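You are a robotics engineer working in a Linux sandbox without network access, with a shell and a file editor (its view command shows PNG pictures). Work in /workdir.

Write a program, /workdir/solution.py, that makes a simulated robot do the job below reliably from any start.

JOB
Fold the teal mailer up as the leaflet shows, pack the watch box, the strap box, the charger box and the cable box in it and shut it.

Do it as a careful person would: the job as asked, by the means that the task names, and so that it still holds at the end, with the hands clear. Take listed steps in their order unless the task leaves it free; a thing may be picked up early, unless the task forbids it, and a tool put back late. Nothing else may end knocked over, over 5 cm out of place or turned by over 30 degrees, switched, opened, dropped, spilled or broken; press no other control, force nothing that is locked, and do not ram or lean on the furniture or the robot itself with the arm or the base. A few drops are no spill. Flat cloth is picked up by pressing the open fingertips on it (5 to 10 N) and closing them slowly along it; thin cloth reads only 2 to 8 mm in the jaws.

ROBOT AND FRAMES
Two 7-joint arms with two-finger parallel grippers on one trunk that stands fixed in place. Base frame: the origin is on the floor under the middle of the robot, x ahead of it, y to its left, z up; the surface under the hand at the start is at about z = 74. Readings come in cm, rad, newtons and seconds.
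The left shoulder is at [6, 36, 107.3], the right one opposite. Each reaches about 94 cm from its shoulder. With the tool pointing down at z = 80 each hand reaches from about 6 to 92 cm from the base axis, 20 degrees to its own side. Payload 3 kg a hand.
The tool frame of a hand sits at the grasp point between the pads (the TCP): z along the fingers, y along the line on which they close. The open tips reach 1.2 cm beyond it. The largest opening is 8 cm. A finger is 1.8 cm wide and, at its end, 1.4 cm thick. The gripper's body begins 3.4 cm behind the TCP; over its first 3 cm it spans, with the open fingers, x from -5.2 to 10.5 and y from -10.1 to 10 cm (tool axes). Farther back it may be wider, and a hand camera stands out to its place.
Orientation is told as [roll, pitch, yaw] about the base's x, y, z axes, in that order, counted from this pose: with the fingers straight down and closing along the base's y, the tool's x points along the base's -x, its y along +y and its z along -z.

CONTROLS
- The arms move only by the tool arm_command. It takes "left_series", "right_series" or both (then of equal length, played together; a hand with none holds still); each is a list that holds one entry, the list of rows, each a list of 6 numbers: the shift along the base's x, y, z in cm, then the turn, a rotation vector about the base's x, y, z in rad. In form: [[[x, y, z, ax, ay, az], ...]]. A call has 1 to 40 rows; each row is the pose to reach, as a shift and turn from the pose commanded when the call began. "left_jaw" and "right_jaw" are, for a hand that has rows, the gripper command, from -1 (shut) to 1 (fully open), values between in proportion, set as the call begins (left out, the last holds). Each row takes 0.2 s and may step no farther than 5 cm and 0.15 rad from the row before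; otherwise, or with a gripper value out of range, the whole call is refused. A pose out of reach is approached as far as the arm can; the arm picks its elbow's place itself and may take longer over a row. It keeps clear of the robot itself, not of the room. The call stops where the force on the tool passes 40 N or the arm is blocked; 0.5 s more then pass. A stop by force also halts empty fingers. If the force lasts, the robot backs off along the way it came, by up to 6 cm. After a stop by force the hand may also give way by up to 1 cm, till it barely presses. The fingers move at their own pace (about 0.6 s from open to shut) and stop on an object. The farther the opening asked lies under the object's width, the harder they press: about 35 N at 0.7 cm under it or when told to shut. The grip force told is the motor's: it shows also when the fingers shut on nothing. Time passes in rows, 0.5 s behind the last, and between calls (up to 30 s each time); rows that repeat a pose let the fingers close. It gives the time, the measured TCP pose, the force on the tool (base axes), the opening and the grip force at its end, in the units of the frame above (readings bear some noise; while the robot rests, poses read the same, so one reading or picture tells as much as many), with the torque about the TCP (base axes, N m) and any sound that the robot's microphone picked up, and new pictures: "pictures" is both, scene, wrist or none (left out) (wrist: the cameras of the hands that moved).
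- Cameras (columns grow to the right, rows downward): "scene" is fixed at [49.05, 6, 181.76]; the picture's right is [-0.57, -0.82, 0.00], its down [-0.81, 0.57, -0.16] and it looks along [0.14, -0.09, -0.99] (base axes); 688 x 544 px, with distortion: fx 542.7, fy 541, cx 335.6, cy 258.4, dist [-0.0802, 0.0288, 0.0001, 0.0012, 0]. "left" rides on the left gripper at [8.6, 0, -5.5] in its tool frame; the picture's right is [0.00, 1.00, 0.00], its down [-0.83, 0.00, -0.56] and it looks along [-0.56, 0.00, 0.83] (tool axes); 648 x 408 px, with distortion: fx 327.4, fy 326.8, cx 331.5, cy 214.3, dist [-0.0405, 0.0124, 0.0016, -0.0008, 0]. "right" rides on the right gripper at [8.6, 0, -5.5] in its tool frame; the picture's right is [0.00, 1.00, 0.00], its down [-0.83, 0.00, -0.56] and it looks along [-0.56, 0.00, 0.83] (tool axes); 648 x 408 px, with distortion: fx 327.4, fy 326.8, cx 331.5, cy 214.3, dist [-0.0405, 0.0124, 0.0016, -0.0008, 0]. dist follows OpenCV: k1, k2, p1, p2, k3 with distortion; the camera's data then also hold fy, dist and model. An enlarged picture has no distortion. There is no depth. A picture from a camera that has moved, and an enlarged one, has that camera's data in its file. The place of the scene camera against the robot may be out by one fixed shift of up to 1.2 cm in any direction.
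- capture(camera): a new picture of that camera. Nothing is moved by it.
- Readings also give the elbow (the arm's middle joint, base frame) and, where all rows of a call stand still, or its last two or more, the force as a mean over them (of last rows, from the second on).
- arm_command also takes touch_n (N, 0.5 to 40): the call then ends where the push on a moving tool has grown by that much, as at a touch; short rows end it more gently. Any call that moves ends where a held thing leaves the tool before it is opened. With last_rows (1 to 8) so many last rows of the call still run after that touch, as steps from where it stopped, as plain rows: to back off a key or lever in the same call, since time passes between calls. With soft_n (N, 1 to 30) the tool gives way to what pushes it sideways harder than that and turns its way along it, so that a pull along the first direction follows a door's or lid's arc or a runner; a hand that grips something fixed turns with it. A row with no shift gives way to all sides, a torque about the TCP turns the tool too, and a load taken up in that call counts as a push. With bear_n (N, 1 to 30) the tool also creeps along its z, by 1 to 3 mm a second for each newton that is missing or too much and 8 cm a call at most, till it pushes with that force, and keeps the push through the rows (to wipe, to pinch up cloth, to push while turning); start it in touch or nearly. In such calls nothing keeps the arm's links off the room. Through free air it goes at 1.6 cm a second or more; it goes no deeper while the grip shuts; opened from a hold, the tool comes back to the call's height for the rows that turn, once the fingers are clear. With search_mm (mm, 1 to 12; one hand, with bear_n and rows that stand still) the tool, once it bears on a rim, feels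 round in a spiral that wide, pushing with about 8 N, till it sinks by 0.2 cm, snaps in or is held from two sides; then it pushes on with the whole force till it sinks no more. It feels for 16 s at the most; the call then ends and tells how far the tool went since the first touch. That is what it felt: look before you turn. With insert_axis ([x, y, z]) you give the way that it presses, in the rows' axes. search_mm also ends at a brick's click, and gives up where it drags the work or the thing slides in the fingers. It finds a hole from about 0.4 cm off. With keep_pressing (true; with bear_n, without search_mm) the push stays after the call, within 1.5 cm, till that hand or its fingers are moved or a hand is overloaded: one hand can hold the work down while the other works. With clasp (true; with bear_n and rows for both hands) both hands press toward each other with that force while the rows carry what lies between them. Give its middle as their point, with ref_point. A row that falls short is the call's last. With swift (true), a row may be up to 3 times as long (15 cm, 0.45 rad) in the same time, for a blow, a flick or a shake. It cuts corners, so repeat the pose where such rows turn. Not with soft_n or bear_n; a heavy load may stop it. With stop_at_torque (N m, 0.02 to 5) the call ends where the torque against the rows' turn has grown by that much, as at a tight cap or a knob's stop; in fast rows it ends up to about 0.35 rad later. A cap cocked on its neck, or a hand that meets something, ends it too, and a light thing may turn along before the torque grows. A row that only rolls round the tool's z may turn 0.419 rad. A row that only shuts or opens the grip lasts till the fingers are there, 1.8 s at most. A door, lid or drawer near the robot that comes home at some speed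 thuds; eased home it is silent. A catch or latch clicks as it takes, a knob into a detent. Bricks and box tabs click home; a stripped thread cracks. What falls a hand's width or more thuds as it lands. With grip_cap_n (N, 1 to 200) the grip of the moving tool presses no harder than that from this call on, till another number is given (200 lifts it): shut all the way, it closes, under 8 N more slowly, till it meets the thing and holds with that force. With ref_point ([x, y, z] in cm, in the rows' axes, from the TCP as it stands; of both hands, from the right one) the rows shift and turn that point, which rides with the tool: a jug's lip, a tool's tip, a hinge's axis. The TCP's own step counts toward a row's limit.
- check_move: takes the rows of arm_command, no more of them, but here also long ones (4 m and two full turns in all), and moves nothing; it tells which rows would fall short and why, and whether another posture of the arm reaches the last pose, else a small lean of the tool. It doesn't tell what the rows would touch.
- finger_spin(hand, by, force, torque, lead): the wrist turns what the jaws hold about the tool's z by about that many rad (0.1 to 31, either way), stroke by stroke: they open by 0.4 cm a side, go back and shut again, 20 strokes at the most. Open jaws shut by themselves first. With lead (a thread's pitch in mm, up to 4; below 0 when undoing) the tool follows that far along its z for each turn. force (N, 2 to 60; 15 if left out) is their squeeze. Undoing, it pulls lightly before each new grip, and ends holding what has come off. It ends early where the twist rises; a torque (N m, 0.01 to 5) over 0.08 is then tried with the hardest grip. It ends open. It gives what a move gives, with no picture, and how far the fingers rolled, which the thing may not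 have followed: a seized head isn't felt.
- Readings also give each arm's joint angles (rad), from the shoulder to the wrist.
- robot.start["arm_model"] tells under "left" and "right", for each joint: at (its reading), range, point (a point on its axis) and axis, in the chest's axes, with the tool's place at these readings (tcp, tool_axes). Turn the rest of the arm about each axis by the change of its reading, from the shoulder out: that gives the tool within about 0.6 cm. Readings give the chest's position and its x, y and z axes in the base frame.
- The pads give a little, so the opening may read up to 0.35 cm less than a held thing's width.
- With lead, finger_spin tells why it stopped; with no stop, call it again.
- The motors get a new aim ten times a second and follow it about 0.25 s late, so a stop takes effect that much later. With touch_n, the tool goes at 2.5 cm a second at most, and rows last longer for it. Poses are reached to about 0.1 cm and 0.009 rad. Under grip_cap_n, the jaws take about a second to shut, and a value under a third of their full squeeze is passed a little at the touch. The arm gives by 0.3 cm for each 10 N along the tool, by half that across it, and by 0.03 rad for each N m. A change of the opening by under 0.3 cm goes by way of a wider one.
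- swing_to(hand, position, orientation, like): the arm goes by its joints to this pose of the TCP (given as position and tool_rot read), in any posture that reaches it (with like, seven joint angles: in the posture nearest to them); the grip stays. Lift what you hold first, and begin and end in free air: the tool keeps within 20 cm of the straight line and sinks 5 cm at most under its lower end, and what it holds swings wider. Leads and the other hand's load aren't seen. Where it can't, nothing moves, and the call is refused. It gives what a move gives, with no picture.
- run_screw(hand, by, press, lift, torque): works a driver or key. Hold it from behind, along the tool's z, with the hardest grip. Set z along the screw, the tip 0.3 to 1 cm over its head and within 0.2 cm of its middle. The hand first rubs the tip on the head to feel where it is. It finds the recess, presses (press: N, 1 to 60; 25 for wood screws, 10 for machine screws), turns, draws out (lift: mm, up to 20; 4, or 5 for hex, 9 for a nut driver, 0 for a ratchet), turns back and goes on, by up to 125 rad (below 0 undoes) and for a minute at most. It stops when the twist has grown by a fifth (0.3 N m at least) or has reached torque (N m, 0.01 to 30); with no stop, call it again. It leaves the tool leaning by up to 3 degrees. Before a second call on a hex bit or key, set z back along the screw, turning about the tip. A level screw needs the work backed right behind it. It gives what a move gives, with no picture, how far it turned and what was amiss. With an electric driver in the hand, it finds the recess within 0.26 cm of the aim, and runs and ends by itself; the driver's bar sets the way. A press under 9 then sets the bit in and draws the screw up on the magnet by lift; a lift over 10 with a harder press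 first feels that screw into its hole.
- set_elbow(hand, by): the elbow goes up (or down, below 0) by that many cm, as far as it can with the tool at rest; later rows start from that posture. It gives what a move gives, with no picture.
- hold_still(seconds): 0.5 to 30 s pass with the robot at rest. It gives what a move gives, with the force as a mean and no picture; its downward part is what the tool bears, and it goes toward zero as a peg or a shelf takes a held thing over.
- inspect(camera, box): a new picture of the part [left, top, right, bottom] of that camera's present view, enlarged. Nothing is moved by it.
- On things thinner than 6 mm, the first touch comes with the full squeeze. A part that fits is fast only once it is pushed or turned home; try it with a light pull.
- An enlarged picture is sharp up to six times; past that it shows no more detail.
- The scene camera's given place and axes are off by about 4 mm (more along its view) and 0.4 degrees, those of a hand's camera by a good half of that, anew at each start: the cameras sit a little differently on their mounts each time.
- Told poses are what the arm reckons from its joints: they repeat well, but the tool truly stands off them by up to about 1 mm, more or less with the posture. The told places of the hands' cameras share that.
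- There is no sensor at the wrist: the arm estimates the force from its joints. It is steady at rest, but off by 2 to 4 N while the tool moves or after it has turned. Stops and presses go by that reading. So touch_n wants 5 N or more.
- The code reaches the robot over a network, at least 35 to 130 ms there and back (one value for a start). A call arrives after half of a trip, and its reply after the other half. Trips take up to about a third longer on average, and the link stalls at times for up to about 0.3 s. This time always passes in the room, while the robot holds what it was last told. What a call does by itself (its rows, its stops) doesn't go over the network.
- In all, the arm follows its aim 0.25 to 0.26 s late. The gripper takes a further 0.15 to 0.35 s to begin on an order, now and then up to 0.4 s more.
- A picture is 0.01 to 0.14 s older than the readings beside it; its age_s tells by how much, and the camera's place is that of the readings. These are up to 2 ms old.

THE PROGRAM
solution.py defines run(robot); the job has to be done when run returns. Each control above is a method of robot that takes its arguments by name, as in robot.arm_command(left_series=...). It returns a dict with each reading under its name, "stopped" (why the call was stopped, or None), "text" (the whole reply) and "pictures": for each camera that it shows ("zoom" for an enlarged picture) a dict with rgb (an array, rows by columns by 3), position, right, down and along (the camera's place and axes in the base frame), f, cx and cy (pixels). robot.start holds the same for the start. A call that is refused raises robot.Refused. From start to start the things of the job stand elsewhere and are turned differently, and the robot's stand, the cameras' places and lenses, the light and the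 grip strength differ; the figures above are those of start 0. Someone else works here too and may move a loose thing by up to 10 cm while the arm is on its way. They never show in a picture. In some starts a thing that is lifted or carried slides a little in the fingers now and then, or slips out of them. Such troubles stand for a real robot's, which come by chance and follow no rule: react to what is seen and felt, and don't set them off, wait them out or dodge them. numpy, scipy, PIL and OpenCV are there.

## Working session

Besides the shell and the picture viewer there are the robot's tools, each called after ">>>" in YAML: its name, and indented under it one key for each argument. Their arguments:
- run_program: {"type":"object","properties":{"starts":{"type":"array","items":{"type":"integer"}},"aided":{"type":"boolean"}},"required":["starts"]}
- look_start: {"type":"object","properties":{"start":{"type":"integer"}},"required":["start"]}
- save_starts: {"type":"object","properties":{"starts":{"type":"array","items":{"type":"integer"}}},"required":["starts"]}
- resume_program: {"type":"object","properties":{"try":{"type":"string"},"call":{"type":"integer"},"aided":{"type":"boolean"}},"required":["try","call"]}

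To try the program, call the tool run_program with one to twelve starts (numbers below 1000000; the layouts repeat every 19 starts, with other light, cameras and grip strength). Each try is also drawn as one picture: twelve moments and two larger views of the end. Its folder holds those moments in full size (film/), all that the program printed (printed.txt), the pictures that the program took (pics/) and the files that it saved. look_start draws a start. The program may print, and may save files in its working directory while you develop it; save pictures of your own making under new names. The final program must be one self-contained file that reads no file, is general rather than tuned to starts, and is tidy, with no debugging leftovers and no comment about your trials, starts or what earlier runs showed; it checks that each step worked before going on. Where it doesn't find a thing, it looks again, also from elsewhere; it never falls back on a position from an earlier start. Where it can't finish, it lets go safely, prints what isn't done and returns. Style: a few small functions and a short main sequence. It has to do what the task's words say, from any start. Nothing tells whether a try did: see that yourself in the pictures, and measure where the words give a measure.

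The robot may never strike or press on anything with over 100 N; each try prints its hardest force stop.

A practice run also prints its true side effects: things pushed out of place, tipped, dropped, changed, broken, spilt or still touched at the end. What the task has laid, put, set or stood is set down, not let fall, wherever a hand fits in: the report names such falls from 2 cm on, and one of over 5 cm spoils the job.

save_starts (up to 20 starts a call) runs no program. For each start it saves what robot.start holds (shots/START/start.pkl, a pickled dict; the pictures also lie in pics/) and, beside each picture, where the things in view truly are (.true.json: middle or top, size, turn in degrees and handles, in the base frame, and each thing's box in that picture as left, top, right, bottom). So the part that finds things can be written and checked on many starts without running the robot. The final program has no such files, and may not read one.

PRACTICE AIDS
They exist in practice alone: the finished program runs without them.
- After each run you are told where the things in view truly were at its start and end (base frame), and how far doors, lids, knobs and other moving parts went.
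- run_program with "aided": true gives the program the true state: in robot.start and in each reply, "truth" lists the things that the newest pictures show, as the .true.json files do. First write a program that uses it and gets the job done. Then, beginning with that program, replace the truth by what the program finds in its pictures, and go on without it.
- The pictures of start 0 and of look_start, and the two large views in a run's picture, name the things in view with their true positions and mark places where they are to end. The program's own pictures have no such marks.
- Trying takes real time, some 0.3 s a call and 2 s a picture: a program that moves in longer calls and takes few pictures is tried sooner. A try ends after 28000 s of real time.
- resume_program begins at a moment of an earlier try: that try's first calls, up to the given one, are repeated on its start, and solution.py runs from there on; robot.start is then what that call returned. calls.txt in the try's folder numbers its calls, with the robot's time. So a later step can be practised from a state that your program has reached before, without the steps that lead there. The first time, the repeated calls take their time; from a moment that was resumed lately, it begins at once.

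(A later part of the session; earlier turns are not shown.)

>>> run_program:
  starts: [331,332,333,334,335,336,337,338,339,340,341,342]

```text
start 331: the program ran to its end; ended at 933 s after 396 calls; force stops 1, the hardest at 40 N; side effects: none; picture: runs/077_start331/film.png
truly, at the start (base frame, cm): teal mailer middle [60.5, 3.0, 74.1], turned -90.0 degrees; watch box middle [56.1, 33.7, 74.9], turned 141.0 degrees; teal mailer inside top [60.9, 3.0, 74.3], turned -90.0 degrees; strap box middle [71.6, 31.5, 74.8], turned 23.0 degrees; charger box middle [58.0, -28.3, 74.9], turned 108.0 degrees; cable box middle [74.6, -17.4, 74.8], turned -106.0 degrees; teal mailer left inner wall middle [60.5, 21.7, 74.1], turned to 0.0 degrees (shut 90.0, open 0.0); teal mailer left wall top middle [60.5, 18.5, 74.1], turned to 0.0 degrees (shut 90.0, open 0.0); teal mailer left outer wall middle [60.5, 15.3, 74.1], turned to -0.0 degrees (shut 90.0, open 0.0); teal mailer left front ear middle [52.1, 14.5, 74.1], turned to -0.0 degrees (shut 90.0, open 0.0); teal mailer right front ear middle [52.1, -8.5, 74.1], turned to -0.0 degrees (shut 90.0, open 0.0); teal mailer right inner wall middle [60.5, -15.6, 74.1], turned to 0.0 degrees (shut 90.0, open 0.0); teal mailer right wall top middle [60.5, -12.5, 74.1], turned to 0.0 degrees (shut 90.0, open 0.0); teal mailer left back ear middle [68.9, 14.5, 74.1], turned to 0.0 degrees (shut 90.0, open 0.0); teal mailer right outer wall middle [60.5, -9.2, 74.1], turned to -0.0 degrees (shut 90.0, open 0.0); teal mailer front wall middle [52.0, 3.0, 74.1], turned to 0.0 degrees (shut 90.0, open 0.0)
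truly, at the end (base frame, cm): teal mailer middle [58.1, -0.2, 74.1], turned -92.0 degrees
truly, parts that move: teal mailer left inner wall turns from 90 (shut) to 0 (open) degrees: 0 at the start, 0 to 110.5 on the way, 90.7 at the end; teal mailer left wall top turns from 90 (shut) to 0 (open) degrees: 0 at the start, -0.5 to 88.8 on the way, 88.6 at the end; teal mailer left outer wall turns from 90 (shut) to 0 (open) degrees: -0 at the start, -0.5 to 90.5 on the way, 89.5 at the end; teal mailer left front ear turns from 90 (shut) to 0 (open) degrees: -0 at the start, -6.2 to 146 on the way, 89.5 at the end; teal mailer right front ear turns from 90 (shut) to 0 (open) degrees: -0 at the start, -6.2 to 146.2 on the way, 89.5 at the end; teal mailer right inner wall turns from 90 (shut) to 0 (open) degrees: 0 at the start, 0 to 109.9 on the way, 90.6 at the end; teal mailer right wall top turns from 90 (shut) to 0 (open) degrees: 0 at the start, -0.1 to 91.7 on the way, 88.7 at the end; teal mailer left back ear turns from 90 (shut) to 0 (open) degrees: 0 at the start, -24 to 125.2 on the way, 89.5 at the end
fold_back: a move was stopped (stopped in row 2 (left hand): the force on the tool passed its limit at 40 N (the readings are from after the stop); the commanded pose is now the measured one)
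pack: the strap box was not gripped

start 332: the program ran to its end; ended at 948 s after 381 calls; force stops 0; side effects: none; picture: runs/077_start332/film.png
truly, at the start (base frame, cm): teal mailer middle [74.4, 6.3, 74.1], turned 91.0 degrees; watch box middle [56.8, 37.7, 74.9], turned -68.0 degrees; teal mailer inside top [74.0, 6.3, 74.3], turned 91.0 degrees; strap box middle [75.1, 35.1, 74.8], turned -146.0 degrees; charger box middle [83.8, -20.7, 74.9], turned -105.0 degrees; cable box middle [74.6, -24.4, 74.8], turned -108.0 degrees; teal mailer right lid wing middle [57.2, 16.4, 74.1], turned to 0.0 degrees (shut 90.0, open 0.0); teal mailer left lid wing middle [57.5, -4.3, 74.1], turned to 0.0 degrees (shut 90.0, open 0.0); teal mailer right back ear middle [65.8, 17.7, 74.1], turned to 0.0 degrees (shut 90.0, open 0.0); teal mailer tuck flap middle [49.5, 5.9, 74.1], turned to -0.0 degrees (shut 90.0, open 0.0); teal mailer left back ear middle [66.2, -5.3, 74.1], turned to 0.0 degrees (shut 90.0, open 0.0); teal mailer lid middle [57.5, 6.0, 74.1], turned to -0.0 degrees (shut 90.0, open 0.0); teal mailer left inner wall middle [74.7, -12.4, 74.1], turned to 0.0 degrees (shut 90.0, open 0.0); teal mailer left wall top middle [74.6, -9.2, 74.1], turned to 0.0 degrees (shut 90.0, open 0.0); teal mailer left outer wall middle [74.6, -6.0, 74.1], turned to -0.0 degrees (shut 90.0, open 0.0); teal mailer back wall middle [65.9, 6.2, 74.1], turned to -0.0 degrees (shut 90.0, open 0.0)
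truly, at the end (base frame, cm): 
truly, parts that move: teal mailer right lid wing turns from 90 (shut) to 0 (open) degrees: 0 at the start, 0 to 165.6 on the way, 93.3 at the end; teal mailer left lid wing turns from 90 (shut) to 0 (open) degrees: 0 at the start, 0 to 166 on the way, 96.3 at the end; teal mailer right back ear turns from 90 (shut) to 0 (open) degrees: 0 at the start, -21.1 to 126.7 on the way, 89.5 at the end; teal mailer tuck flap turns from 90 (shut) to 0 (open) degrees: -0 at the start, -0 to 107.3 on the way, 87.7 at the end; teal mailer left back ear turns from 90 (shut) to 0 (open) degrees: 0 at the start, -21.1 to 125 on the way, 89.5 at the end; teal mailer lid turns from 90 (shut) to 0 (open) degrees: -0 at the start, -97.1 to 91.8 on the way, 91.8 at the end; teal mailer left inner wall turns from 90 (shut) to 0 (open) degrees: 0 at the start, 0 to 110.8 on the way, 85.7 at the end; teal mailer left wall top turns from 90 (shut) to 0 (open) degrees: 0 at the start, -0.3 to 94.7 on the way, 93.6 at the end

start 333: the program ran to its end; ended at 899 s after 363 calls; force stops 0; side effects: none; picture: runs/077_start333/film.png
truly, at the start (base frame, cm): teal mailer middle [60.7, 5.1, 74.1], turned -95.0 degrees; watch box middle [78.6, 26.4, 74.9], turned 131.0 degrees; teal mailer inside top [61.1, 5.1, 74.3], turned -95.0 degrees; strap box middle [53.7, 38.2, 74.8], turned -109.0 degrees; charger box middle [50.7, -26.6, 74.9], turned 164.0 degrees; cable box middle [63.8, -27.5, 74.8], turned -93.0 degrees; teal mailer right inner wall middle [58.9, -13.5, 74.1], turned to 0.0 degrees (shut 90.0, open 0.0); teal mailer right wall top middle [59.2, -10.3, 74.1], turned to 0.0 degrees (shut 90.0, open 0.0);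 teal mailer right outer wall middle [59.5, -7.1, 74.1], turned to -0.0 degrees (shut 90.0, open 0.0); teal mailer right back ear middle [68.0, -7.1, 74.1], turned to 0.0 degrees (shut 90.0, open 0.0); teal mailer left front ear middle [53.4, 17.3, 74.1], turned to -0.0 degrees (shut 90.0, open 0.0); teal mailer right front ear middle [51.2, -5.5, 74.1], turned to -0.0 degrees (shut 90.0, open 0.0); teal mailer left inner wall middle [62.4, 23.7, 74.1], turned to 0.0 degrees (shut 90.0, open 0.0); teal mailer left wall top middle [62.1, 20.5, 74.1], turned to 0.0 degrees (shut 90.0, open 0.0); teal mailer left outer wall middle [61.8, 17.3, 74.1], turned to -0.0 degrees (shut 90.0, open 0.0); teal mailer right lid wing middle [76.7, -6.7, 74.1], turned to 0.0 degrees (shut 90.0, open 0.0)
truly, at the end (base frame, cm): teal mailer middle [58.6, 0.2, 74.1], turned -89.0 degrees
truly, parts that move: teal mailer right inner wall turns from 90 (shut) to 0 (open) degrees: 0 at the start, 0 to 108.6 on the way, 91.1 at the end; teal mailer right wall top turns from 90 (shut) to 0 (open) degrees: 0 at the start, -0.1 to 91.3 on the way, 88.2 at the end; teal mailer right outer wall turns from 90 (shut) to 0 (open) degrees: -0 at the start, -0 to 90.5 on the way, 89.5 at the end; teal mailer right back ear turns from 90 (shut) to 0 (open) degrees: 0 at the start, -21.4 to 124.3 on the way, 89.5 at the end; teal mailer left front ear turns from 90 (shut) to 0 (open) degrees: -0 at the start, -6.4 to 147.3 on the way, 89.5 at the end; teal mailer right front ear turns from 90 (shut) to 0 (open) degrees: -0 at the start, -6.4 to 144.6 on the way, 89.5 at the end; teal mailer left inner wall turns from 90 (shut) to 0 (open) degrees: 0 at the start, 0 to 109 on the way, 88.6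 at the end; teal mailer left wall top turns from 90 (shut) to 0 (open) degrees: 0 at the start, -0.4 to 91 on the way, 90.7 at the end

start 334: the program ran to its end; ended at 1086 s after 441 calls; force stops 0; side effects: none; picture: runs/077_start334/film.png
truly, at the start (base frame, cm): teal mailer middle [60.6, -3.8, 74.1], turned -85.0 degrees; watch box middle [49.1, 21.8, 74.9], turned -119.0 degrees; teal mailer inside top [61.0, -3.8, 74.3], turned -85.0 degrees; strap box middle [77.3, 16.3, 74.8], turned -17.0 degrees; charger box middle [60.9, -34.8, 74.9], turned 137.0 degrees; cable box middle [49.3, -33.8, 74.8], turned -21.0 degrees; teal mailer left wall top middle [59.2, 11.6, 74.1], turned to 0.0 degrees (shut 90.0, open 0.0); teal mailer left inner wall middle [58.9, 14.8, 74.1], turned to 0.0 degrees (shut 90.0, open 0.0); teal mailer left back ear middle [67.9, 8.4, 74.1], turned to 0.0 degrees (shut 90.0, open 0.0); teal mailer left outer wall middle [59.5, 8.4, 74.1], turned to -0.0 degrees (shut 90.0, open 0.0); teal mailer left lid wing middle [76.6, 8.0, 74.1], turned to 0.0 degrees (shut 90.0, open 0.0); teal mailer left front ear middle [51.2, 6.9, 74.1], turned to -0.0 degrees (shut 90.0, open 0.0); teal mailer back wall middle [69.1, -3.0, 74.1], turned to -0.0 degrees (shut 90.0, open 0.0); teal mailer right inner wall middle [62.3, -22.4, 74.1], turned to 0.0 degrees (shut 90.0, open 0.0); teal mailer right wall top middle [62.0, -19.2, 74.1], turned to 0.0 degrees (shut 90.0, open 0.0); teal mailer lid middle [77.5, -2.2, 74.1], turned to -0.0 degrees (shut 90.0, open 0.0)
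truly, at the end (base frame, cm): teal mailer middle [58.9, -0.1, 74.1], turned -90.0 degrees
truly, parts that move: teal mailer left wall top turns from 90 (shut) to 0 (open) degrees: 0 at the start, -0.4 to 88.5 on the way, 87.7 at the end; teal mailer left inner wall turns from 90 (shut) to 0 (open) degrees: 0 at the start, 0 to 110.7 on the way, 91.6 at the end; teal mailer left back ear turns from 90 (shut) to 0 (open) degrees: 0 at the start, -21.9 to 124.6 on the way, 89.5 at the end; teal mailer left outer wall turns from 90 (shut) to 0 (open) degrees: -0 at the start, -0.7 to 90.5 on the way, 89.5 at the end; teal mailer left lid wing turns from 90 (shut) to 0 (open) degrees: 0 at the start, 0 to 165 on the way, 95.9 at the end; teal mailer left front ear turns from 90 (shut) to 0 (open) degrees: -0 at the start, -5.8 to 146 on the way, 89.5 at the end; teal mailer back wall turns from 90 (shut) to 0 (open) degrees: -0 at the start, -0 to 145.8 on the way, 89.1 at the end; teal mailer right inner wall turns from 90 (shut) to 0 (open) degrees: 0 at the start, 0 to 109 on the way, 89.6 at the end

start 335: the program ran to its end; ended at 879 s after 373 calls; force stops 1, the hardest at 40 N; side effects: none; picture: runs/077_start335/film.png
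truly, at the start (base frame, cm): teal mailer middle [55.6, -3.3, 74.1], turned -68.0 degrees; watch box middle [58.0, 34.9, 74.9], turned -92.0 degrees; teal mailer inside top [56.0, -3.2, 74.3], turned -68.0 degrees; strap box middle [71.5, 31.3, 74.8], turned 140.0 degrees; charger box middle [79.1, -22.1, 74.9], turned 34.0 degrees; cable box middle [62.6, -34.7, 74.8], turned -3.0 degrees; teal mailer right front ear middle [52.3, -17.1, 74.1], turned to -0.0 degrees (shut 90.0, open 0.0); teal mailer right wall top middle [61.6, -17.6, 74.1], turned to 0.0 degrees (shut 90.0, open 0.0); teal mailer right outer wall middle [60.3, -14.6, 74.1], turned to -0.0 degrees (shut 90.0, open 0.0); teal mailer right inner wall middle [62.8, -20.6, 74.1], turned to 0.0 degrees (shut 90.0, open 0.0); teal mailer front wall middle [47.8, -6.6, 74.1], turned to 0.0 degrees (shut 90.0, open 0.0); teal mailer right back ear middle [67.8, -10.7, 74.1], turned to 0.0 degrees (shut 90.0, open 0.0); teal mailer back wall middle [63.5, 0.0, 74.1], turned to -0.0 degrees (shut 90.0, open 0.0); teal mailer right lid wing middle [75.3, -6.3, 74.1], turned to 0.0 degrees (shut 90.0, open 0.0); teal mailer left front ear middle [43.5, 4.1, 74.1], turned to -0.0 degrees (shut 90.0, open 0.0); teal mailer left lid wing middle [67.4, 12.7, 74.1], turned to 0.0 degrees (shut 90.0, open 0.0)
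truly, at the end (base frame, cm): teal mailer middle [58.6, 0.0, 74.1], turned -89.0 degrees
truly, parts that move: teal mailer right front ear turns from 90 (shut) to 0 (open) degrees: -0 at the start, -1.1 to 146.9 on the way, 89.5 at the end; teal mailer right wall top turns from 90 (shut) to 0 (open) degrees: 0 at the start, -0.1 to 91.5 on the way, 88.8 at the end; teal mailer right outer wall turns from 90 (shut) to 0 (open) degrees: -0 at the start, -0 to 90.4 on the way, 89.5 at the end; teal mailer right inner wall turns from 90 (shut) to 0 (open) degrees: 0 at the start, 0 to 109.7 on the way, 90.5 at the end; teal mailer front wall turns from 90 (shut) to 0 (open) degrees: 0 at the start, -0.1 to 133.6 on the way, 89 at the end; teal mailer right back ear turns from 90 (shut) to 0 (open) degrees: 0 at the start, -22 to 124.4 on the way, 89.5 at the end; teal mailer back wall turns from 90 (shut) to 0 (open) degrees: -0 at the start, -0 to 145.8 on the way, 91.3 at the end; teal mailer right lid wing turns from 90 (shut) to 0 (open) degrees: 0 at the start, 0 to 165.5 on the way, 93.4 at the end
fold_front: a move was stopped (stopped in row 7 (right hand): the force on the tool passed its limit at 40 N (the readings are from after the stop); the commanded pose is now the measured one)
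pack: the cable box was not gripped

start 336: the program ran to its end; ended at 874 s after 364 calls; force stops 0; side effects: none; picture: runs/077_start336/film.png
truly, at the start (base frame, cm): teal mailer middle [60.5, -2.0, 74.1], turned -90.0 degrees; watch box middle [64.2, 32.9, 74.9], turned 147.0 degrees; teal mailer inside top [60.9, -2.0, 74.3], turned -90.0 degrees; strap box middle [76.7, 32.1, 74.8], turned 120.0 degrees; charger box middle [56.8, -39.5, 74.9], turned 136.0 degrees; cable box middle [77.9, -34.1, 74.8], turned -60.0 degrees; teal mailer right inner wall middle [60.5, -20.6, 74.1], turned to 0.0 degrees (shut 90.0, open 0.0); teal mailer right wall top middle [60.5, -17.5, 74.1], turned to 0.0 degrees (shut 90.0, open 0.0); teal mailer right outer wall middle [60.5, -14.2, 74.1], turned to -0.0 degrees (shut 90.0, open 0.0); teal mailer right back ear middle [68.9, -13.5, 74.1], turned to 0.0 degrees (shut 90.0, open 0.0); teal mailer right front ear middle [52.1, -13.5, 74.1], turned to -0.0 degrees (shut 90.0, open 0.0); teal mailer right lid wing middle [77.5, -12.3, 74.1], turned to 0.0 degrees (shut 90.0, open 0.0); yellow lead middle [77.7, -48.2, 74.2]; teal mailer left inner wall middle [60.5, 16.7, 74.1], turned to 0.0 degrees (shut 90.0, open 0.0); teal mailer left wall top middle [60.5, 13.5, 74.1], turned to 0.0 degrees (shut 90.0, open 0.0); teal mailer left front ear middle [52.1, 9.5, 74.1], turned to -0.0 degrees (shut 90.0, open 0.0)
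truly, at the end (base frame, cm): 
truly, parts that move: teal mailer right inner wall turns from 90 (shut) to 0 (open) degrees: 0 at the start, 0 to 109.6 on the way, 91.2 at the end; teal mailer right wall top turns from 90 (shut) to 0 (open) degrees: 0 at the start, -0.2 to 92 on the way, 88.1 at the end; teal mailer right outer wall turns from 90 (shut) to 0 (open) degrees: -0 at the start, -0 to 90.5 on the way, 89.5 at the end; teal mailer right back ear turns from 90 (shut) to 0 (open) degrees: 0 at the start, -23.8 to 126.9 on the way, 89.5 at the end; teal mailer right front ear turns from 90 (shut) to 0 (open) degrees: -0 at the start, -6.7 to 145.9 on the way, 89.5 at the end; teal mailer right lid wing turns from 90 (shut) to 0 (open) degrees: 0 at the start, 0 to 164.9 on the way, 92.9 at the end; teal mailer left inner wall turns from 90 (shut) to 0 (open) degrees: 0 at the start, 0 to 109.6 on the way, 91.5 at the end; teal mailer left wall top turns from 90 (shut) to 0 (open) degrees: 0 at the start, -0.5 to 88.7 on the way, 87.8 at the end

start 337: the program ran to its end; ended at 877 s after 364 calls; force stops 1, the hardest at 40 N; side effects: none; picture: runs/077_start337/film.png
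truly, at the start (base frame, cm): teal mailer middle [60.5, 3.0, 74.1], turned -90.0 degrees; watch box middle [67.1, 38.5, 74.9], turned -37.0 degrees; teal mailer inside top [60.9, 3.0, 74.3], turned -90.0 degrees; strap box middle [76.8, 26.2, 74.8], turned -136.0 degrees; charger box middle [56.6, -24.1, 74.9], turned -111.0 degrees; cable box middle [78.9, -24.3, 74.8], turned 160.0 degrees; teal mailer right inner wall middle [60.5, -15.6, 74.1], turned to 0.0 degrees (shut 90.0, open 0.0); teal mailer right wall top middle [60.5, -12.5, 74.1], turned to 0.0 degrees (shut 90.0, open 0.0); teal mailer right outer wall middle [60.5, -9.2, 74.1], turned to -0.0 degrees (shut 90.0, open 0.0); teal mailer right front ear middle [52.1, -8.5, 74.1], turned to -0.0 degrees (shut 90.0, open 0.0); teal mailer right back ear middle [68.9, -8.5, 74.1], turned to 0.0 degrees (shut 90.0, open 0.0); teal mailer front wall middle [52.0, 3.0, 74.1], turned to 0.0 degrees (shut 90.0, open 0.0); teal mailer left front ear middle [52.1, 14.5, 74.1], turned to -0.0 degrees (shut 90.0, open 0.0); teal mailer left inner wall middle [60.5, 21.7, 74.1], turned to 0.0 degrees (shut 90.0, open 0.0); teal mailer left wall top middle [60.5, 18.5, 74.1], turned to 0.0 degrees (shut 90.0, open 0.0); teal mailer left outer wall middle [60.5, 15.3, 74.1], turned to -0.0 degrees (shut 90.0, open 0.0)
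truly, at the end (base frame, cm): 
truly, parts that move: teal mailer right inner wall turns from 90 (shut) to 0 (open) degrees: 0 at the start, 0 to 108.8 on the way, 91 at the end; teal mailer right wall top turns from 90 (shut) to 0 (open) degrees: 0 at the start, -0.1 to 92 on the way, 88.3 at the end; teal mailer right outer wall turns from 90 (shut) to 0 (open) degrees: -0 at the start, -0 to 90.5 on the way, 89.5 at the end; teal mailer right front ear turns from 90 (shut) to 0 (open) degrees: -0 at the start, -6.4 to 145.6 on the way, 89.5 at the end; teal mailer right back ear turns from 90 (shut) to 0 (open) degrees: 0 at the start, -22.3 to 125.6 on the way, 89.5 at the end; teal mailer front wall turns from 90 (shut) to 0 (open) degrees: 0 at the start, -0.2 to 137.9 on the way, 89 at the end; teal mailer left front ear turns from 90 (shut) to 0 (open) degrees: -0 at the start, -6.4 to 148.1 on the way, 89.5 at the end; teal mailer left inner wall turns from 90 (shut) to 0 (open) degrees: 0 at the start, 0 to 110.1 on the way, 91 at the end

start 338: the program ran to its end; ended at 957 s after 394 calls; force stops 1, the hardest at 40 N; side effects: none; picture: runs/077_start338/film.png
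truly, at the start (base frame, cm): teal mailer middle [60.6, 10.6, 74.1], turned -86.0 degrees; watch box middle [53.8, 40.2, 74.9], turned -164.0 degrees; teal mailer inside top [61.0, 10.7, 74.3], turned -86.0 degrees; strap box middle [72.4, 37.2, 74.8], turned -116.0 degrees; charger box middle [67.3, -16.9, 74.9], turned 96.0 degrees; cable box middle [79.6, -12.3, 74.8], turned 35.0 degrees; teal mailer right inner wall middle [61.7, -8.0, 74.1], turned to 0.0 degrees (shut 90.0, open 0.0); teal mailer right wall top middle [61.5, -4.8, 74.1], turned to 0.0 degrees (shut 90.0, open 0.0); teal mailer right outer wall middle [61.3, -1.6, 74.1], turned to -0.0 degrees (shut 90.0, open 0.0); teal mailer right front ear middle [52.9, -1.3, 74.1], turned to -0.0 degrees (shut 90.0, open 0.0); teal mailer right back ear middle [69.7, -0.3, 74.1], turned to 0.0 degrees (shut 90.0, open 0.0); teal mailer left front ear middle [51.5, 21.6, 74.1], turned to -0.0 degrees (shut 90.0, open 0.0); teal mailer left inner wall middle [59.4, 29.3, 74.1], turned to 0.0 degrees (shut 90.0, open 0.0); teal mailer left wall top middle [59.6, 26.1, 74.1], turned to 0.0 degrees (shut 90.0, open 0.0); teal mailer left outer wall middle [59.8, 22.9, 74.1], turned to -0.0 degrees (shut 90.0, open 0.0); teal mailer right lid wing middle [78.2, 1.4, 74.1], turned to 0.0 degrees (shut 90.0, open 0.0)
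truly, at the end (base frame, cm): 
truly, parts that move: teal mailer right inner wall turns from 90 (shut) to 0 (open) degrees: 0 at the start, 0 to 109.4 on the way, 90.6 at the end; teal mailer right wall top turns from 90 (shut) to 0 (open) degrees: 0 at the start, -0.1 to 91.5 on the way, 88.7 at the end; teal mailer right outer wall turns from 90 (shut) to 0 (open) degrees: -0 at the start, -0 to 90.4 on the way, 89.5 at the end; teal mailer right front ear turns from 90 (shut) to 0 (open) degrees: -0 at the start, -3.9 to 141.7 on the way, 89.5 at the end; teal mailer right back ear turns from 90 (shut) to 0 (open) degrees: 0 at the start, -22.8 to 123.9 on the way, 89.5 at the end; teal mailer left front ear turns from 90 (shut) to 0 (open) degrees: -0 at the start, -3.9 to 146.7 on the way, 89.5 at the end; teal mailer left inner wall turns from 90 (shut) to 0 (open) degrees: 0 at the start, 0 to 110.6 on the way, 91.6 at the end; teal mailer left wall top turns from 90 (shut) to 0 (open) degrees: 0 at the start, -0.5 to 88.8 on the way, 87.7 at the end
fold_back: a move was stopped (stopped in row 6 (right hand): the force on the tool passed its limit at 40 N (the readings are from after the stop); the commanded pose is now the measured one)

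start 339: the program ran to its end; ended at 937 s after 382 calls; force stops 0; side effects: none; picture: runs/077_start339/film.png
truly, at the start (base frame, cm): teal mailer middle [60.6, -7.8, 74.1], turned -107.0 degrees; watch box middle [60.3, 27.5, 74.9], turned -46.0 degrees; teal mailer inside top [61.0, -8.0, 74.3], turned -107.0 degrees; strap box middle [51.9, 32.4, 74.8], turned 93.0 degrees; charger box middle [52.5, -34.4, 74.9], turned -54.0 degrees; cable box middle [64.5, -34.2, 74.8], turned 19.0 degrees; teal mailer right front ear middle [49.2, -16.3, 74.1], turned to -0.0 degrees (shut 90.0, open 0.0); teal mailer right wall top middle [56.0, -22.6, 74.1], turned to 0.0 degrees (shut 90.0, open 0.0); teal mailer right inner wall middle [55.1, -25.7, 74.1], turned to 0.0 degrees (shut 90.0, open 0.0); teal mailer right outer wall middle [57.0, -19.5, 74.1], turned to -0.0 degrees (shut 90.0, open 0.0); teal mailer right back ear middle [65.3, -21.3, 74.1], turned to 0.0 degrees (shut 90.0, open 0.0); teal mailer front wall middle [52.5, -5.3, 74.1], turned to 0.0 degrees (shut 90.0, open 0.0); teal mailer left inner wall middle [66.1, 10.0, 74.1], turned to 0.0 degrees (shut 90.0, open 0.0); teal mailer left wall top middle [65.2, 6.9, 74.1], turned to 0.0 degrees (shut 90.0, open 0.0); teal mailer left front ear middle [56.0, 5.6, 74.1], turned to -0.0 degrees (shut 90.0, open 0.0); teal mailer left outer wall middle [64.3, 3.9, 74.1], turned to -0.0 degrees (shut 90.0, open 0.0)
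truly, at the end (base frame, cm): teal mailer middle [58.6, -0.1, 74.1], turned -89.0 degrees
truly, parts that move: teal mailer right front ear turns from 90 (shut) to 0 (open) degrees: -0 at the start, -7.2 to 148 on the way, 89.5 at the end; teal mailer right wall top turns from 90 (shut) to 0 (open) degrees: 0 at the start, -0.1 to 92 on the way, 88.1 at the end; teal mailer right inner wall turns from 90 (shut) to 0 (open) degrees: 0 at the start, 0 to 109.4 on the way, 91.2 at the end; teal mailer right outer wall turns from 90 (shut) to 0 (open) degrees: -0 at the start, -0 to 90.5 on the way, 89.5 at the end; teal mailer right back ear turns from 90 (shut) to 0 (open) degrees: 0 at the start, -24.7 to 126.3 on the way, 89.5 at the end; teal mailer front wall turns from 90 (shut) to 0 (open) degrees: 0 at the start, -0.2 to 138.3 on the way, 90 at the end; teal mailer left inner wall turns from 90 (shut) to 0 (open) degrees: 0 at the start, 0 to 110 on the way, 89.8 at the end; teal mailer left wall top turns from 90 (shut) to 0 (open) degrees: 0 at the start, -0.5 to 89.8 on the way, 89.5 at the end

start 340: the program ran to its end; ended at 1016 s after 422 calls; force stops 0; side effects: none; picture: runs/077_start340/film.png
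truly, at the start (base frame, cm): teal mailer middle [72.0, 16.3, 74.1], turned 94.0 degrees; watch box middle [61.5, 36.1, 74.9], turned -91.0 degrees; teal mailer inside top [71.6, 16.2, 74.3], turned 94.0 degrees; strap box middle [50.3, 44.1, 74.8], turned -104.0 degrees; charger box middle [61.1, -7.8, 74.9], turned -109.0 degrees; cable box middle [80.1, -11.4, 74.8], turned 123.0 degrees; teal mailer right lid wing middle [54.2, 25.3, 74.1], turned to 0.0 degrees (shut 90.0, open 0.0); teal mailer right back ear middle [62.7, 27.1, 74.1], turned to 0.0 degrees (shut 90.0, open 0.0); teal mailer tuck flap middle [47.1, 14.4, 74.1], turned to -0.0 degrees (shut 90.0, open 0.0); teal mailer lid middle [55.1, 15.0, 74.1], turned to -0.0 degrees (shut 90.0, open 0.0); teal mailer back wall middle [63.4, 15.6, 74.1], turned to -0.0 degrees (shut 90.0, open 0.0); teal mailer right wall top middle [70.8, 31.7, 74.1], turned to 0.0 degrees (shut 90.0, open 0.0); teal mailer right inner wall middle [70.5, 34.9, 74.1], turned to 0.0 degrees (shut 90.0, open 0.0); teal mailer right outer wall middle [71.0, 28.5, 74.1], turned to -0.0 degrees (shut 90.0, open 0.0); teal mailer left lid wing middle [55.8, 4.7, 74.1], turned to 0.0 degrees (shut 90.0, open 0.0); teal mailer left back ear middle [64.4, 4.2, 74.1], turned to 0.0 degrees (shut 90.0, open 0.0)
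truly, at the end (base frame, cm): 
truly, parts that move: teal mailer right lid wing turns from 90 (shut) to 0 (open) degrees: 0 at the start, 0 to 165.6 on the way, 92.8 at the end; teal mailer right back ear turns from 90 (shut) to 0 (open) degrees: 0 at the start, -23.5 to 125.2 on the way, 89.5 at the end; teal mailer tuck flap turns from 90 (shut) to 0 (open) degrees: -0 at the start, -0 to 113 on the way, 88.5 at the end; teal mailer lid turns from 90 (shut) to 0 (open) degrees: -0 at the start, -98.4 to 91.1 on the way, 91.1 at the end; teal mailer back wall turns from 90 (shut) to 0 (open) degrees: -0 at the start, -0 to 146.4 on the way, 91.3 at the end; teal mailer right wall top turns from 90 (shut) to 0 (open) degrees: 0 at the start, -0.1 to 91.8 on the way, 88.8 at the end; teal mailer right inner wall turns from 90 (shut) to 0 (open) degrees: 0 at the start, 0 to 109 on the way, 90.4 at the end; teal mailer right outer wall turns from 90 (shut) to 0 (open) degrees: -0 at the start, -0 to 90.5 on the way, 89.5 at the end

start 341: the program ran to its end; ended at 905 s after 370 calls; force stops 1, the hardest at 40 N; side effects: none; picture: runs/077_start341/film.png
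truly, at the start (base frame, cm): teal mailer middle [60.6, 2.0, 74.1], turned -95.0 degrees; watch box middle [56.3, 32.6, 74.9], turned -164.0 degrees; teal mailer inside top [61.0, 1.9, 74.3], turned -95.0 degrees; strap box middle [71.3, 32.8, 74.8], turned 56.0 degrees; charger box middle [60.3, -32.6, 74.9], turned 12.0 degrees; cable box middle [75.2, -21.1, 74.8], turned -90.0 degrees; teal mailer left front ear middle [53.2, 14.1, 74.1], turned to -0.0 degrees (shut 90.0, open 0.0); teal mailer left inner wall middle [62.1, 20.6, 74.1], turned to 0.0 degrees (shut 90.0, open 0.0); teal mailer left wall top middle [61.9, 17.4, 74.1], turned to 0.0 degrees (shut 90.0, open 0.0); teal mailer right inner wall middle [59.1, -16.6, 74.1], turned to 0.0 degrees (shut 90.0, open 0.0); teal mailer left outer wall middle [61.6, 14.2, 74.1], turned to -0.0 degrees (shut 90.0, open 0.0); teal mailer right wall top middle [59.4, -13.5, 74.1], turned to 0.0 degrees (shut 90.0, open 0.0); teal mailer right outer wall middle [59.7, -10.3, 74.1], turned to -0.0 degrees (shut 90.0, open 0.0); teal mailer right back ear middle [68.1, -10.2, 74.1], turned to 0.0 degrees (shut 90.0, open 0.0); teal mailer right front ear middle [51.3, -8.8, 74.1], turned to -0.0 degrees (shut 90.0, open 0.0); teal mailer front wall middle [52.1, 2.6, 74.1], turned to 0.0 degrees (shut 90.0, open 0.0)
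truly, at the end (base frame, cm): teal mailer middle [58.8, -0.4, 74.1], turned -91.0 degrees
truly, parts that move: teal mailer left front ear turns from 90 (shut) to 0 (open) degrees: -0 at the start, -1 to 146.7 on the way, 89.5 at the end; teal mailer left inner wall turns from 90 (shut) to 0 (open) degrees: 0 at the start, 0 to 110.7 on the way, 85.8 at the end; teal mailer left wall top turns from 90 (shut) to 0 (open) degrees: 0 at the start, -0.4 to 94.8 on the way, 93.5 at the end; teal mailer right inner wall turns from 90 (shut) to 0 (open) degrees: 0 at the start, 0 to 109.3 on the way, 90.1 at the end; teal mailer left outer wall turns from 90 (shut) to 0 (open) degrees: -0 at the start, -0.6 to 90.5 on the way, 89.5 at the end; teal mailer right wall top turns from 90 (shut) to 0 (open) degrees: 0 at the start, -0.1 to 92.2 on the way, 89.2 at the end; teal mailer right outer wall turns from 90 (shut) to 0 (open) degrees: -0 at the start, -0 to 90.5 on the way, 89.5 at the end; teal mailer right back ear turns from 90 (shut) to 0 (open) degrees: 0 at the start, -20.8 to 129.9 on the way, 89.5 at the end
park: the cable box was not gripped
fold_front: a move was stopped (stopped in row 7 (right hand): the force on the tool passed its limit at 40 N (the readings are from after the stop); the commanded pose is now the measured one)

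start 342: the program ran to its end; ended at 883 s after 371 calls; force stops 0; side effects: none; picture: runs/077_start342/film.png
truly, at the start (base frame, cm): teal mailer middle [60.5, 3.0, 74.1], turned -90.0 degrees; watch box middle [68.0, 39.3, 74.9], turned 104.0 degrees; teal mailer inside top [60.9, 3.0, 74.3], turned -90.0 degrees; strap box middle [69.9, 27.1, 74.8], turned 104.0 degrees; charger box middle [76.2, -34.9, 74.9], turned -120.0 degrees; cable box middle [55.4, -30.4, 74.8], turned 123.0 degrees; teal mailer left inner wall middle [60.5, 21.7, 74.1], turned to 0.0 degrees (shut 90.0, open 0.0); teal mailer left wall top middle [60.5, 18.5, 74.1], turned to 0.0 degrees (shut 90.0, open 0.0); teal mailer right front ear middle [52.1, -8.5, 74.1], turned to -0.0 degrees (shut 90.0, open 0.0); teal mailer right inner wall middle [60.5, -15.6, 74.1], turned to 0.0 degrees (shut 90.0, open 0.0); teal mailer right wall top middle [60.5, -12.5, 74.1], turned to 0.0 degrees (shut 90.0, open 0.0); teal mailer left outer wall middle [60.5, 15.3, 74.1], turned to -0.0 degrees (shut 90.0, open 0.0); teal mailer right outer wall middle [60.5, -9.2, 74.1], turned to -0.0 degrees (shut 90.0, open 0.0); teal mailer left front ear middle [52.1, 14.5, 74.1], turned to -0.0 degrees (shut 90.0, open 0.0); teal mailer left back ear middle [68.9, 14.5, 74.1], turned to 0.0 degrees (shut 90.0, open 0.0); teal mailer right back ear middle [68.9, -8.5, 74.1], turned to 0.0 degrees (shut 90.0, open 0.0)
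truly, at the end (base frame, cm): 
truly, parts that move: teal mailer left inner wall turns from 90 (shut) to 0 (open) degrees: 0 at the start, 0 to 110 on the way, 86.1 at the end; teal mailer left wall top turns from 90 (shut) to 0 (open) degrees: 0 at the start, -0.4 to 94.3 on the way, 93.2 at the end; teal mailer right front ear turns from 90 (shut) to 0 (open) degrees: -0 at the start, -6.2 to 145.5 on the way, 89.5 at the end; teal mailer right inner wall turns from 90 (shut) to 0 (open) degrees: 0 at the start, 0 to 109.3 on the way, 91 at the end; teal mailer right wall top turns from 90 (shut) to 0 (open) degrees: 0 at the start, -0.1 to 91.4 on the way, 88.3 at the end; teal mailer left outer wall turns from 90 (shut) to 0 (open) degrees: -0 at the start, -0.5 to 90.5 on the way, 89.5 at the end; teal mailer right outer wall turns from 90 (shut) to 0 (open) degrees: -0 at the start, -0 to 90.5 on the way, 89.5 at the end; teal mailer left front ear turns from 90 (shut) to 0 (open) degrees: -0 at the start, -6.2 to 145.8 on the way, 89.5 at the end
park: a move was stopped (stopped in row 3 (right hand): the force on the tool changed by as much as was asked; the commanded pose now lies on the row's line, as far along as the tool got)
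```

```bash
cd /workdir; cmp solution.py dev/good_077.py && python3 dev/check.py 077; grep -l Stopped runs/077*/printed.txt
```

```text
(no output)
```

View /workdir/view/a.png

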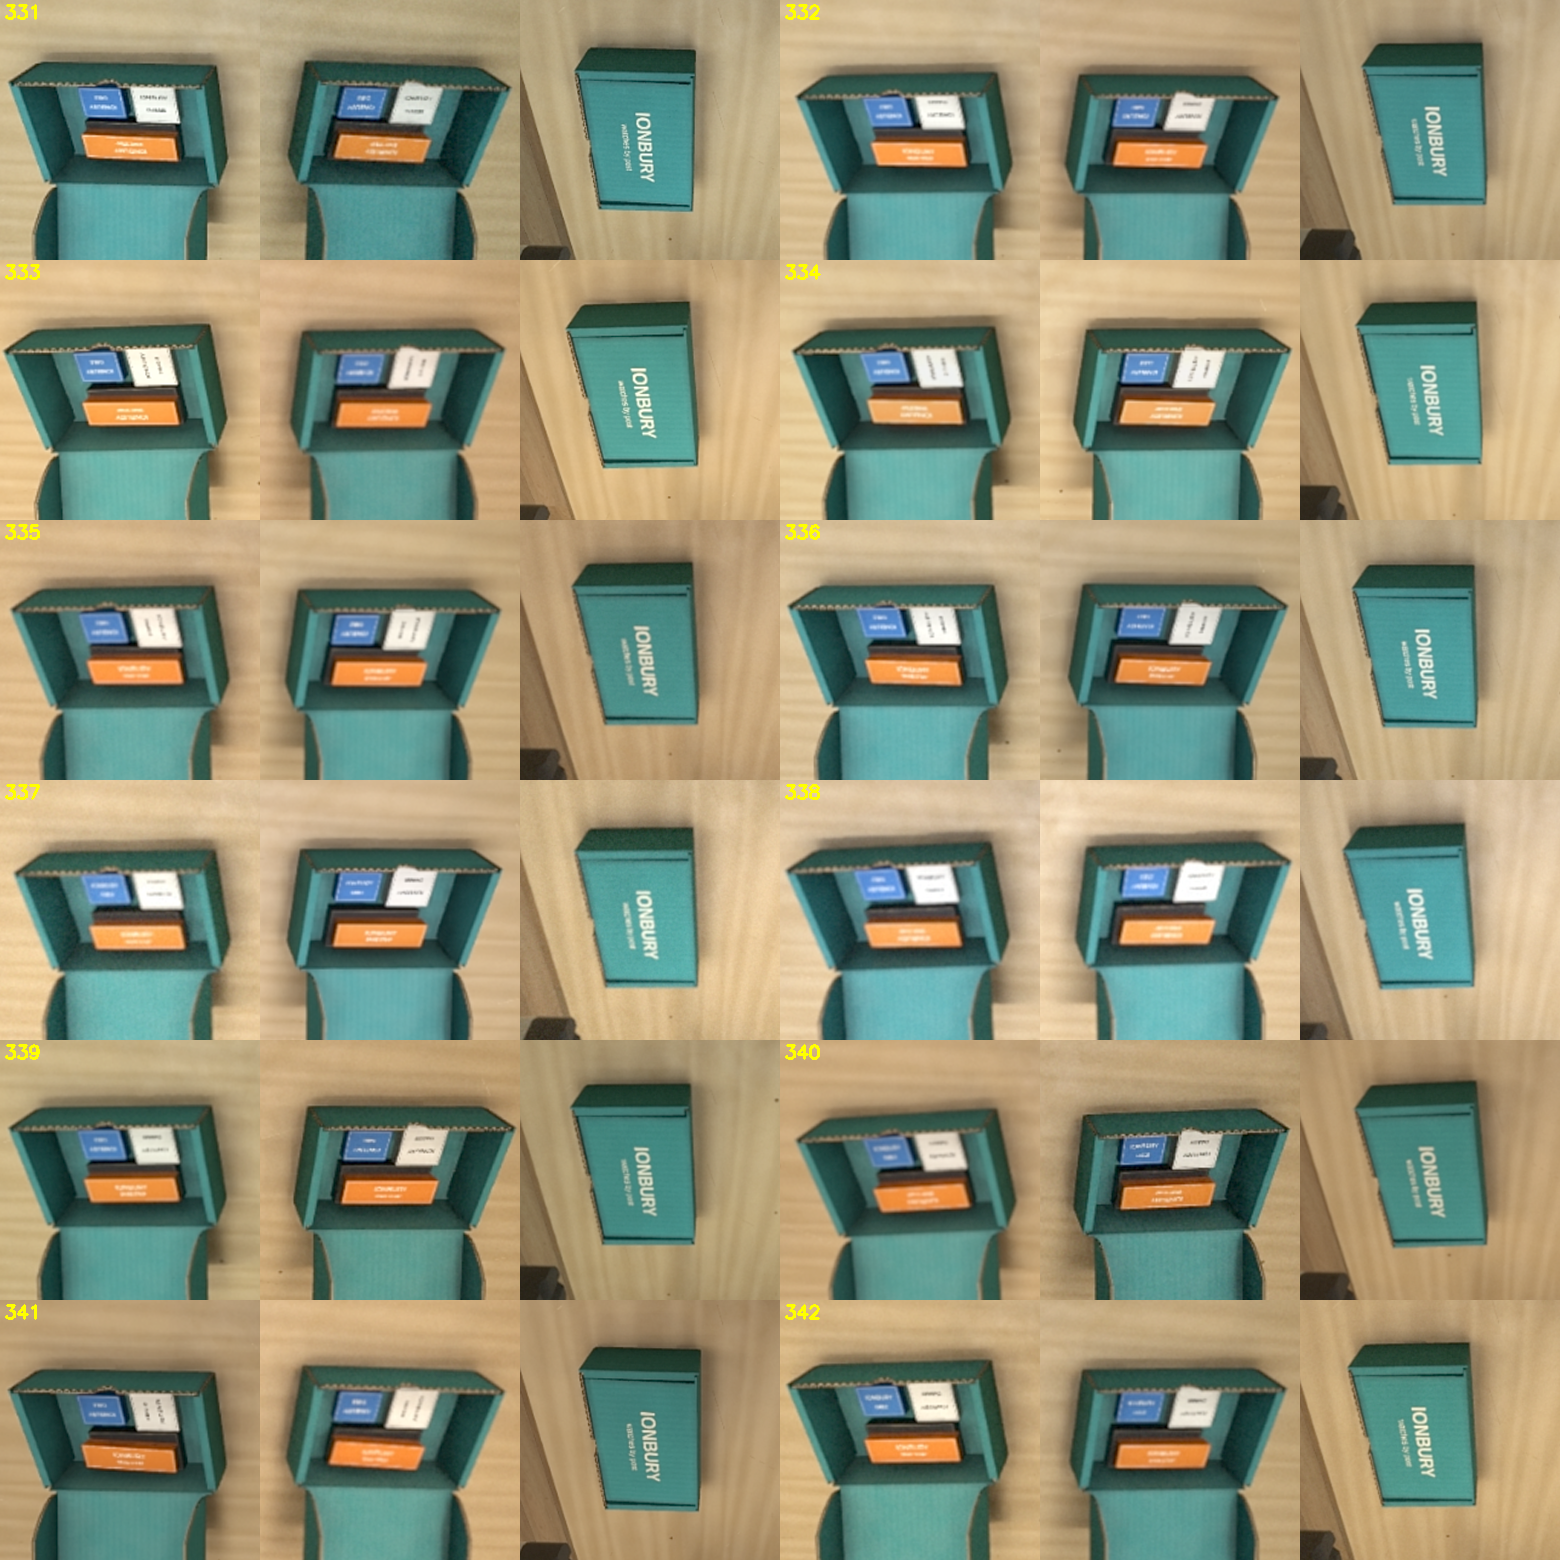

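View /workdir/view/b.png

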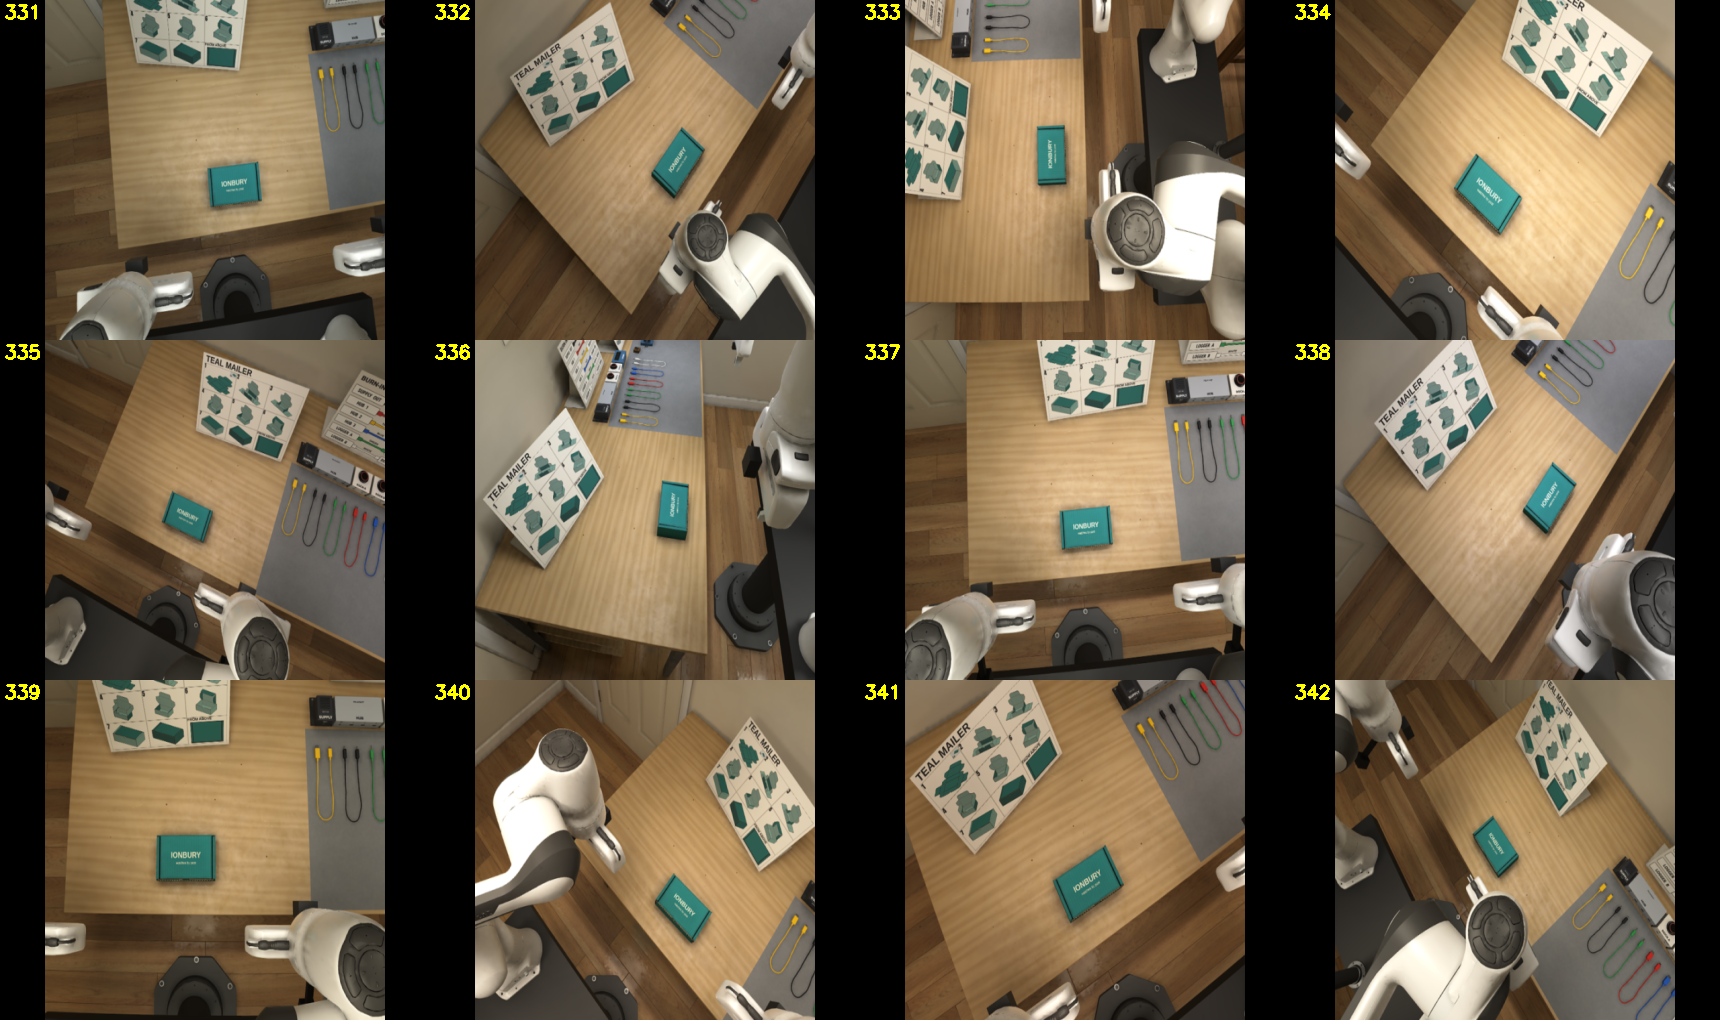

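```bash
cd /workdir && cmp solution.py dev/good_077.py && echo same && wc -l solution.py && ls -la view/a.png view/b.png && cat dev/check.py
```

```text
same
1207 solution.py
-rw-r--r-- 1 agent agent 3163599 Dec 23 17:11 view/a.png
-rw-r--r-- 1 agent agent 2047786 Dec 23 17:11 view/b.png
"""usage: check.py RUNPREFIX -> view/a.png: per try the contents before shutting and the end, from the program's own pictures"""
import sys,glob,json,cv2,numpy as np
def crop(f,half=15,size=200):
    j=json.load(open(f[:-4]+'.json')); im=cv2.imread(f)
    ax=np.array([j['right'],j['down'],j['along']]); P=np.array([59,0,77.])-j['position']; d=ax@P
    u,v=j['cx']+j['f']*d[0]/d[2], j['cy']+j['f']*d[1]/d[2]; r=j['f']*half/d[2]
    M=np.array([[size/(2*r),0,size/2-u*size/(2*r)],[0,size/(2*r),size/2-v*size/(2*r)]])
    return cv2.warpAffine(im,M,(size,size),flags=cv2.INTER_CUBIC)
tiles=[]
for d in sorted(glob.glob(f'/workdir/runs/{sys.argv[1]}_*')):
    p=sorted(glob.glob(d+'/pics/*.png'))
    t=np.hstack([crop(p[i],h,260) for i,h in ((-6,14),(-5,14),(-4,15))])
    t=(255*(t/255.)**.7).astype(np.uint8)
    cv2.putText(t,d.split('start')[-1],(4,18),0,.6,(0,255,255),2); tiles.append(t)
while len(tiles)%2: tiles.append(tiles[0]*0)
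cv2.imwrite('/workdir/view/a.png',np.vstack([np.hstack(tiles[i:i+2]) for i in range(0,len(tiles),2)]))
ends=[]
for d in sorted(glob.glob(f'/workdir/runs/{sys.argv[1]}_*')):
    t=cv2.imread(sorted(glob.glob(d+'/film/*.png'))[-1]); t=cv2.resize(t,(430,340),interpolation=cv2.INTER_AREA)
    cv2.putText(t,d.split('start')[-1],(4,18),0,.6,(0,255,255),2); ends.append(t)
while len(ends)%4: ends.append(ends[0]*0)
cv2.imwrite('/workdir/view/b.png',np.vstack([np.hstack(ends[i:i+4]) for i in range(0,len(ends),4)]))
```

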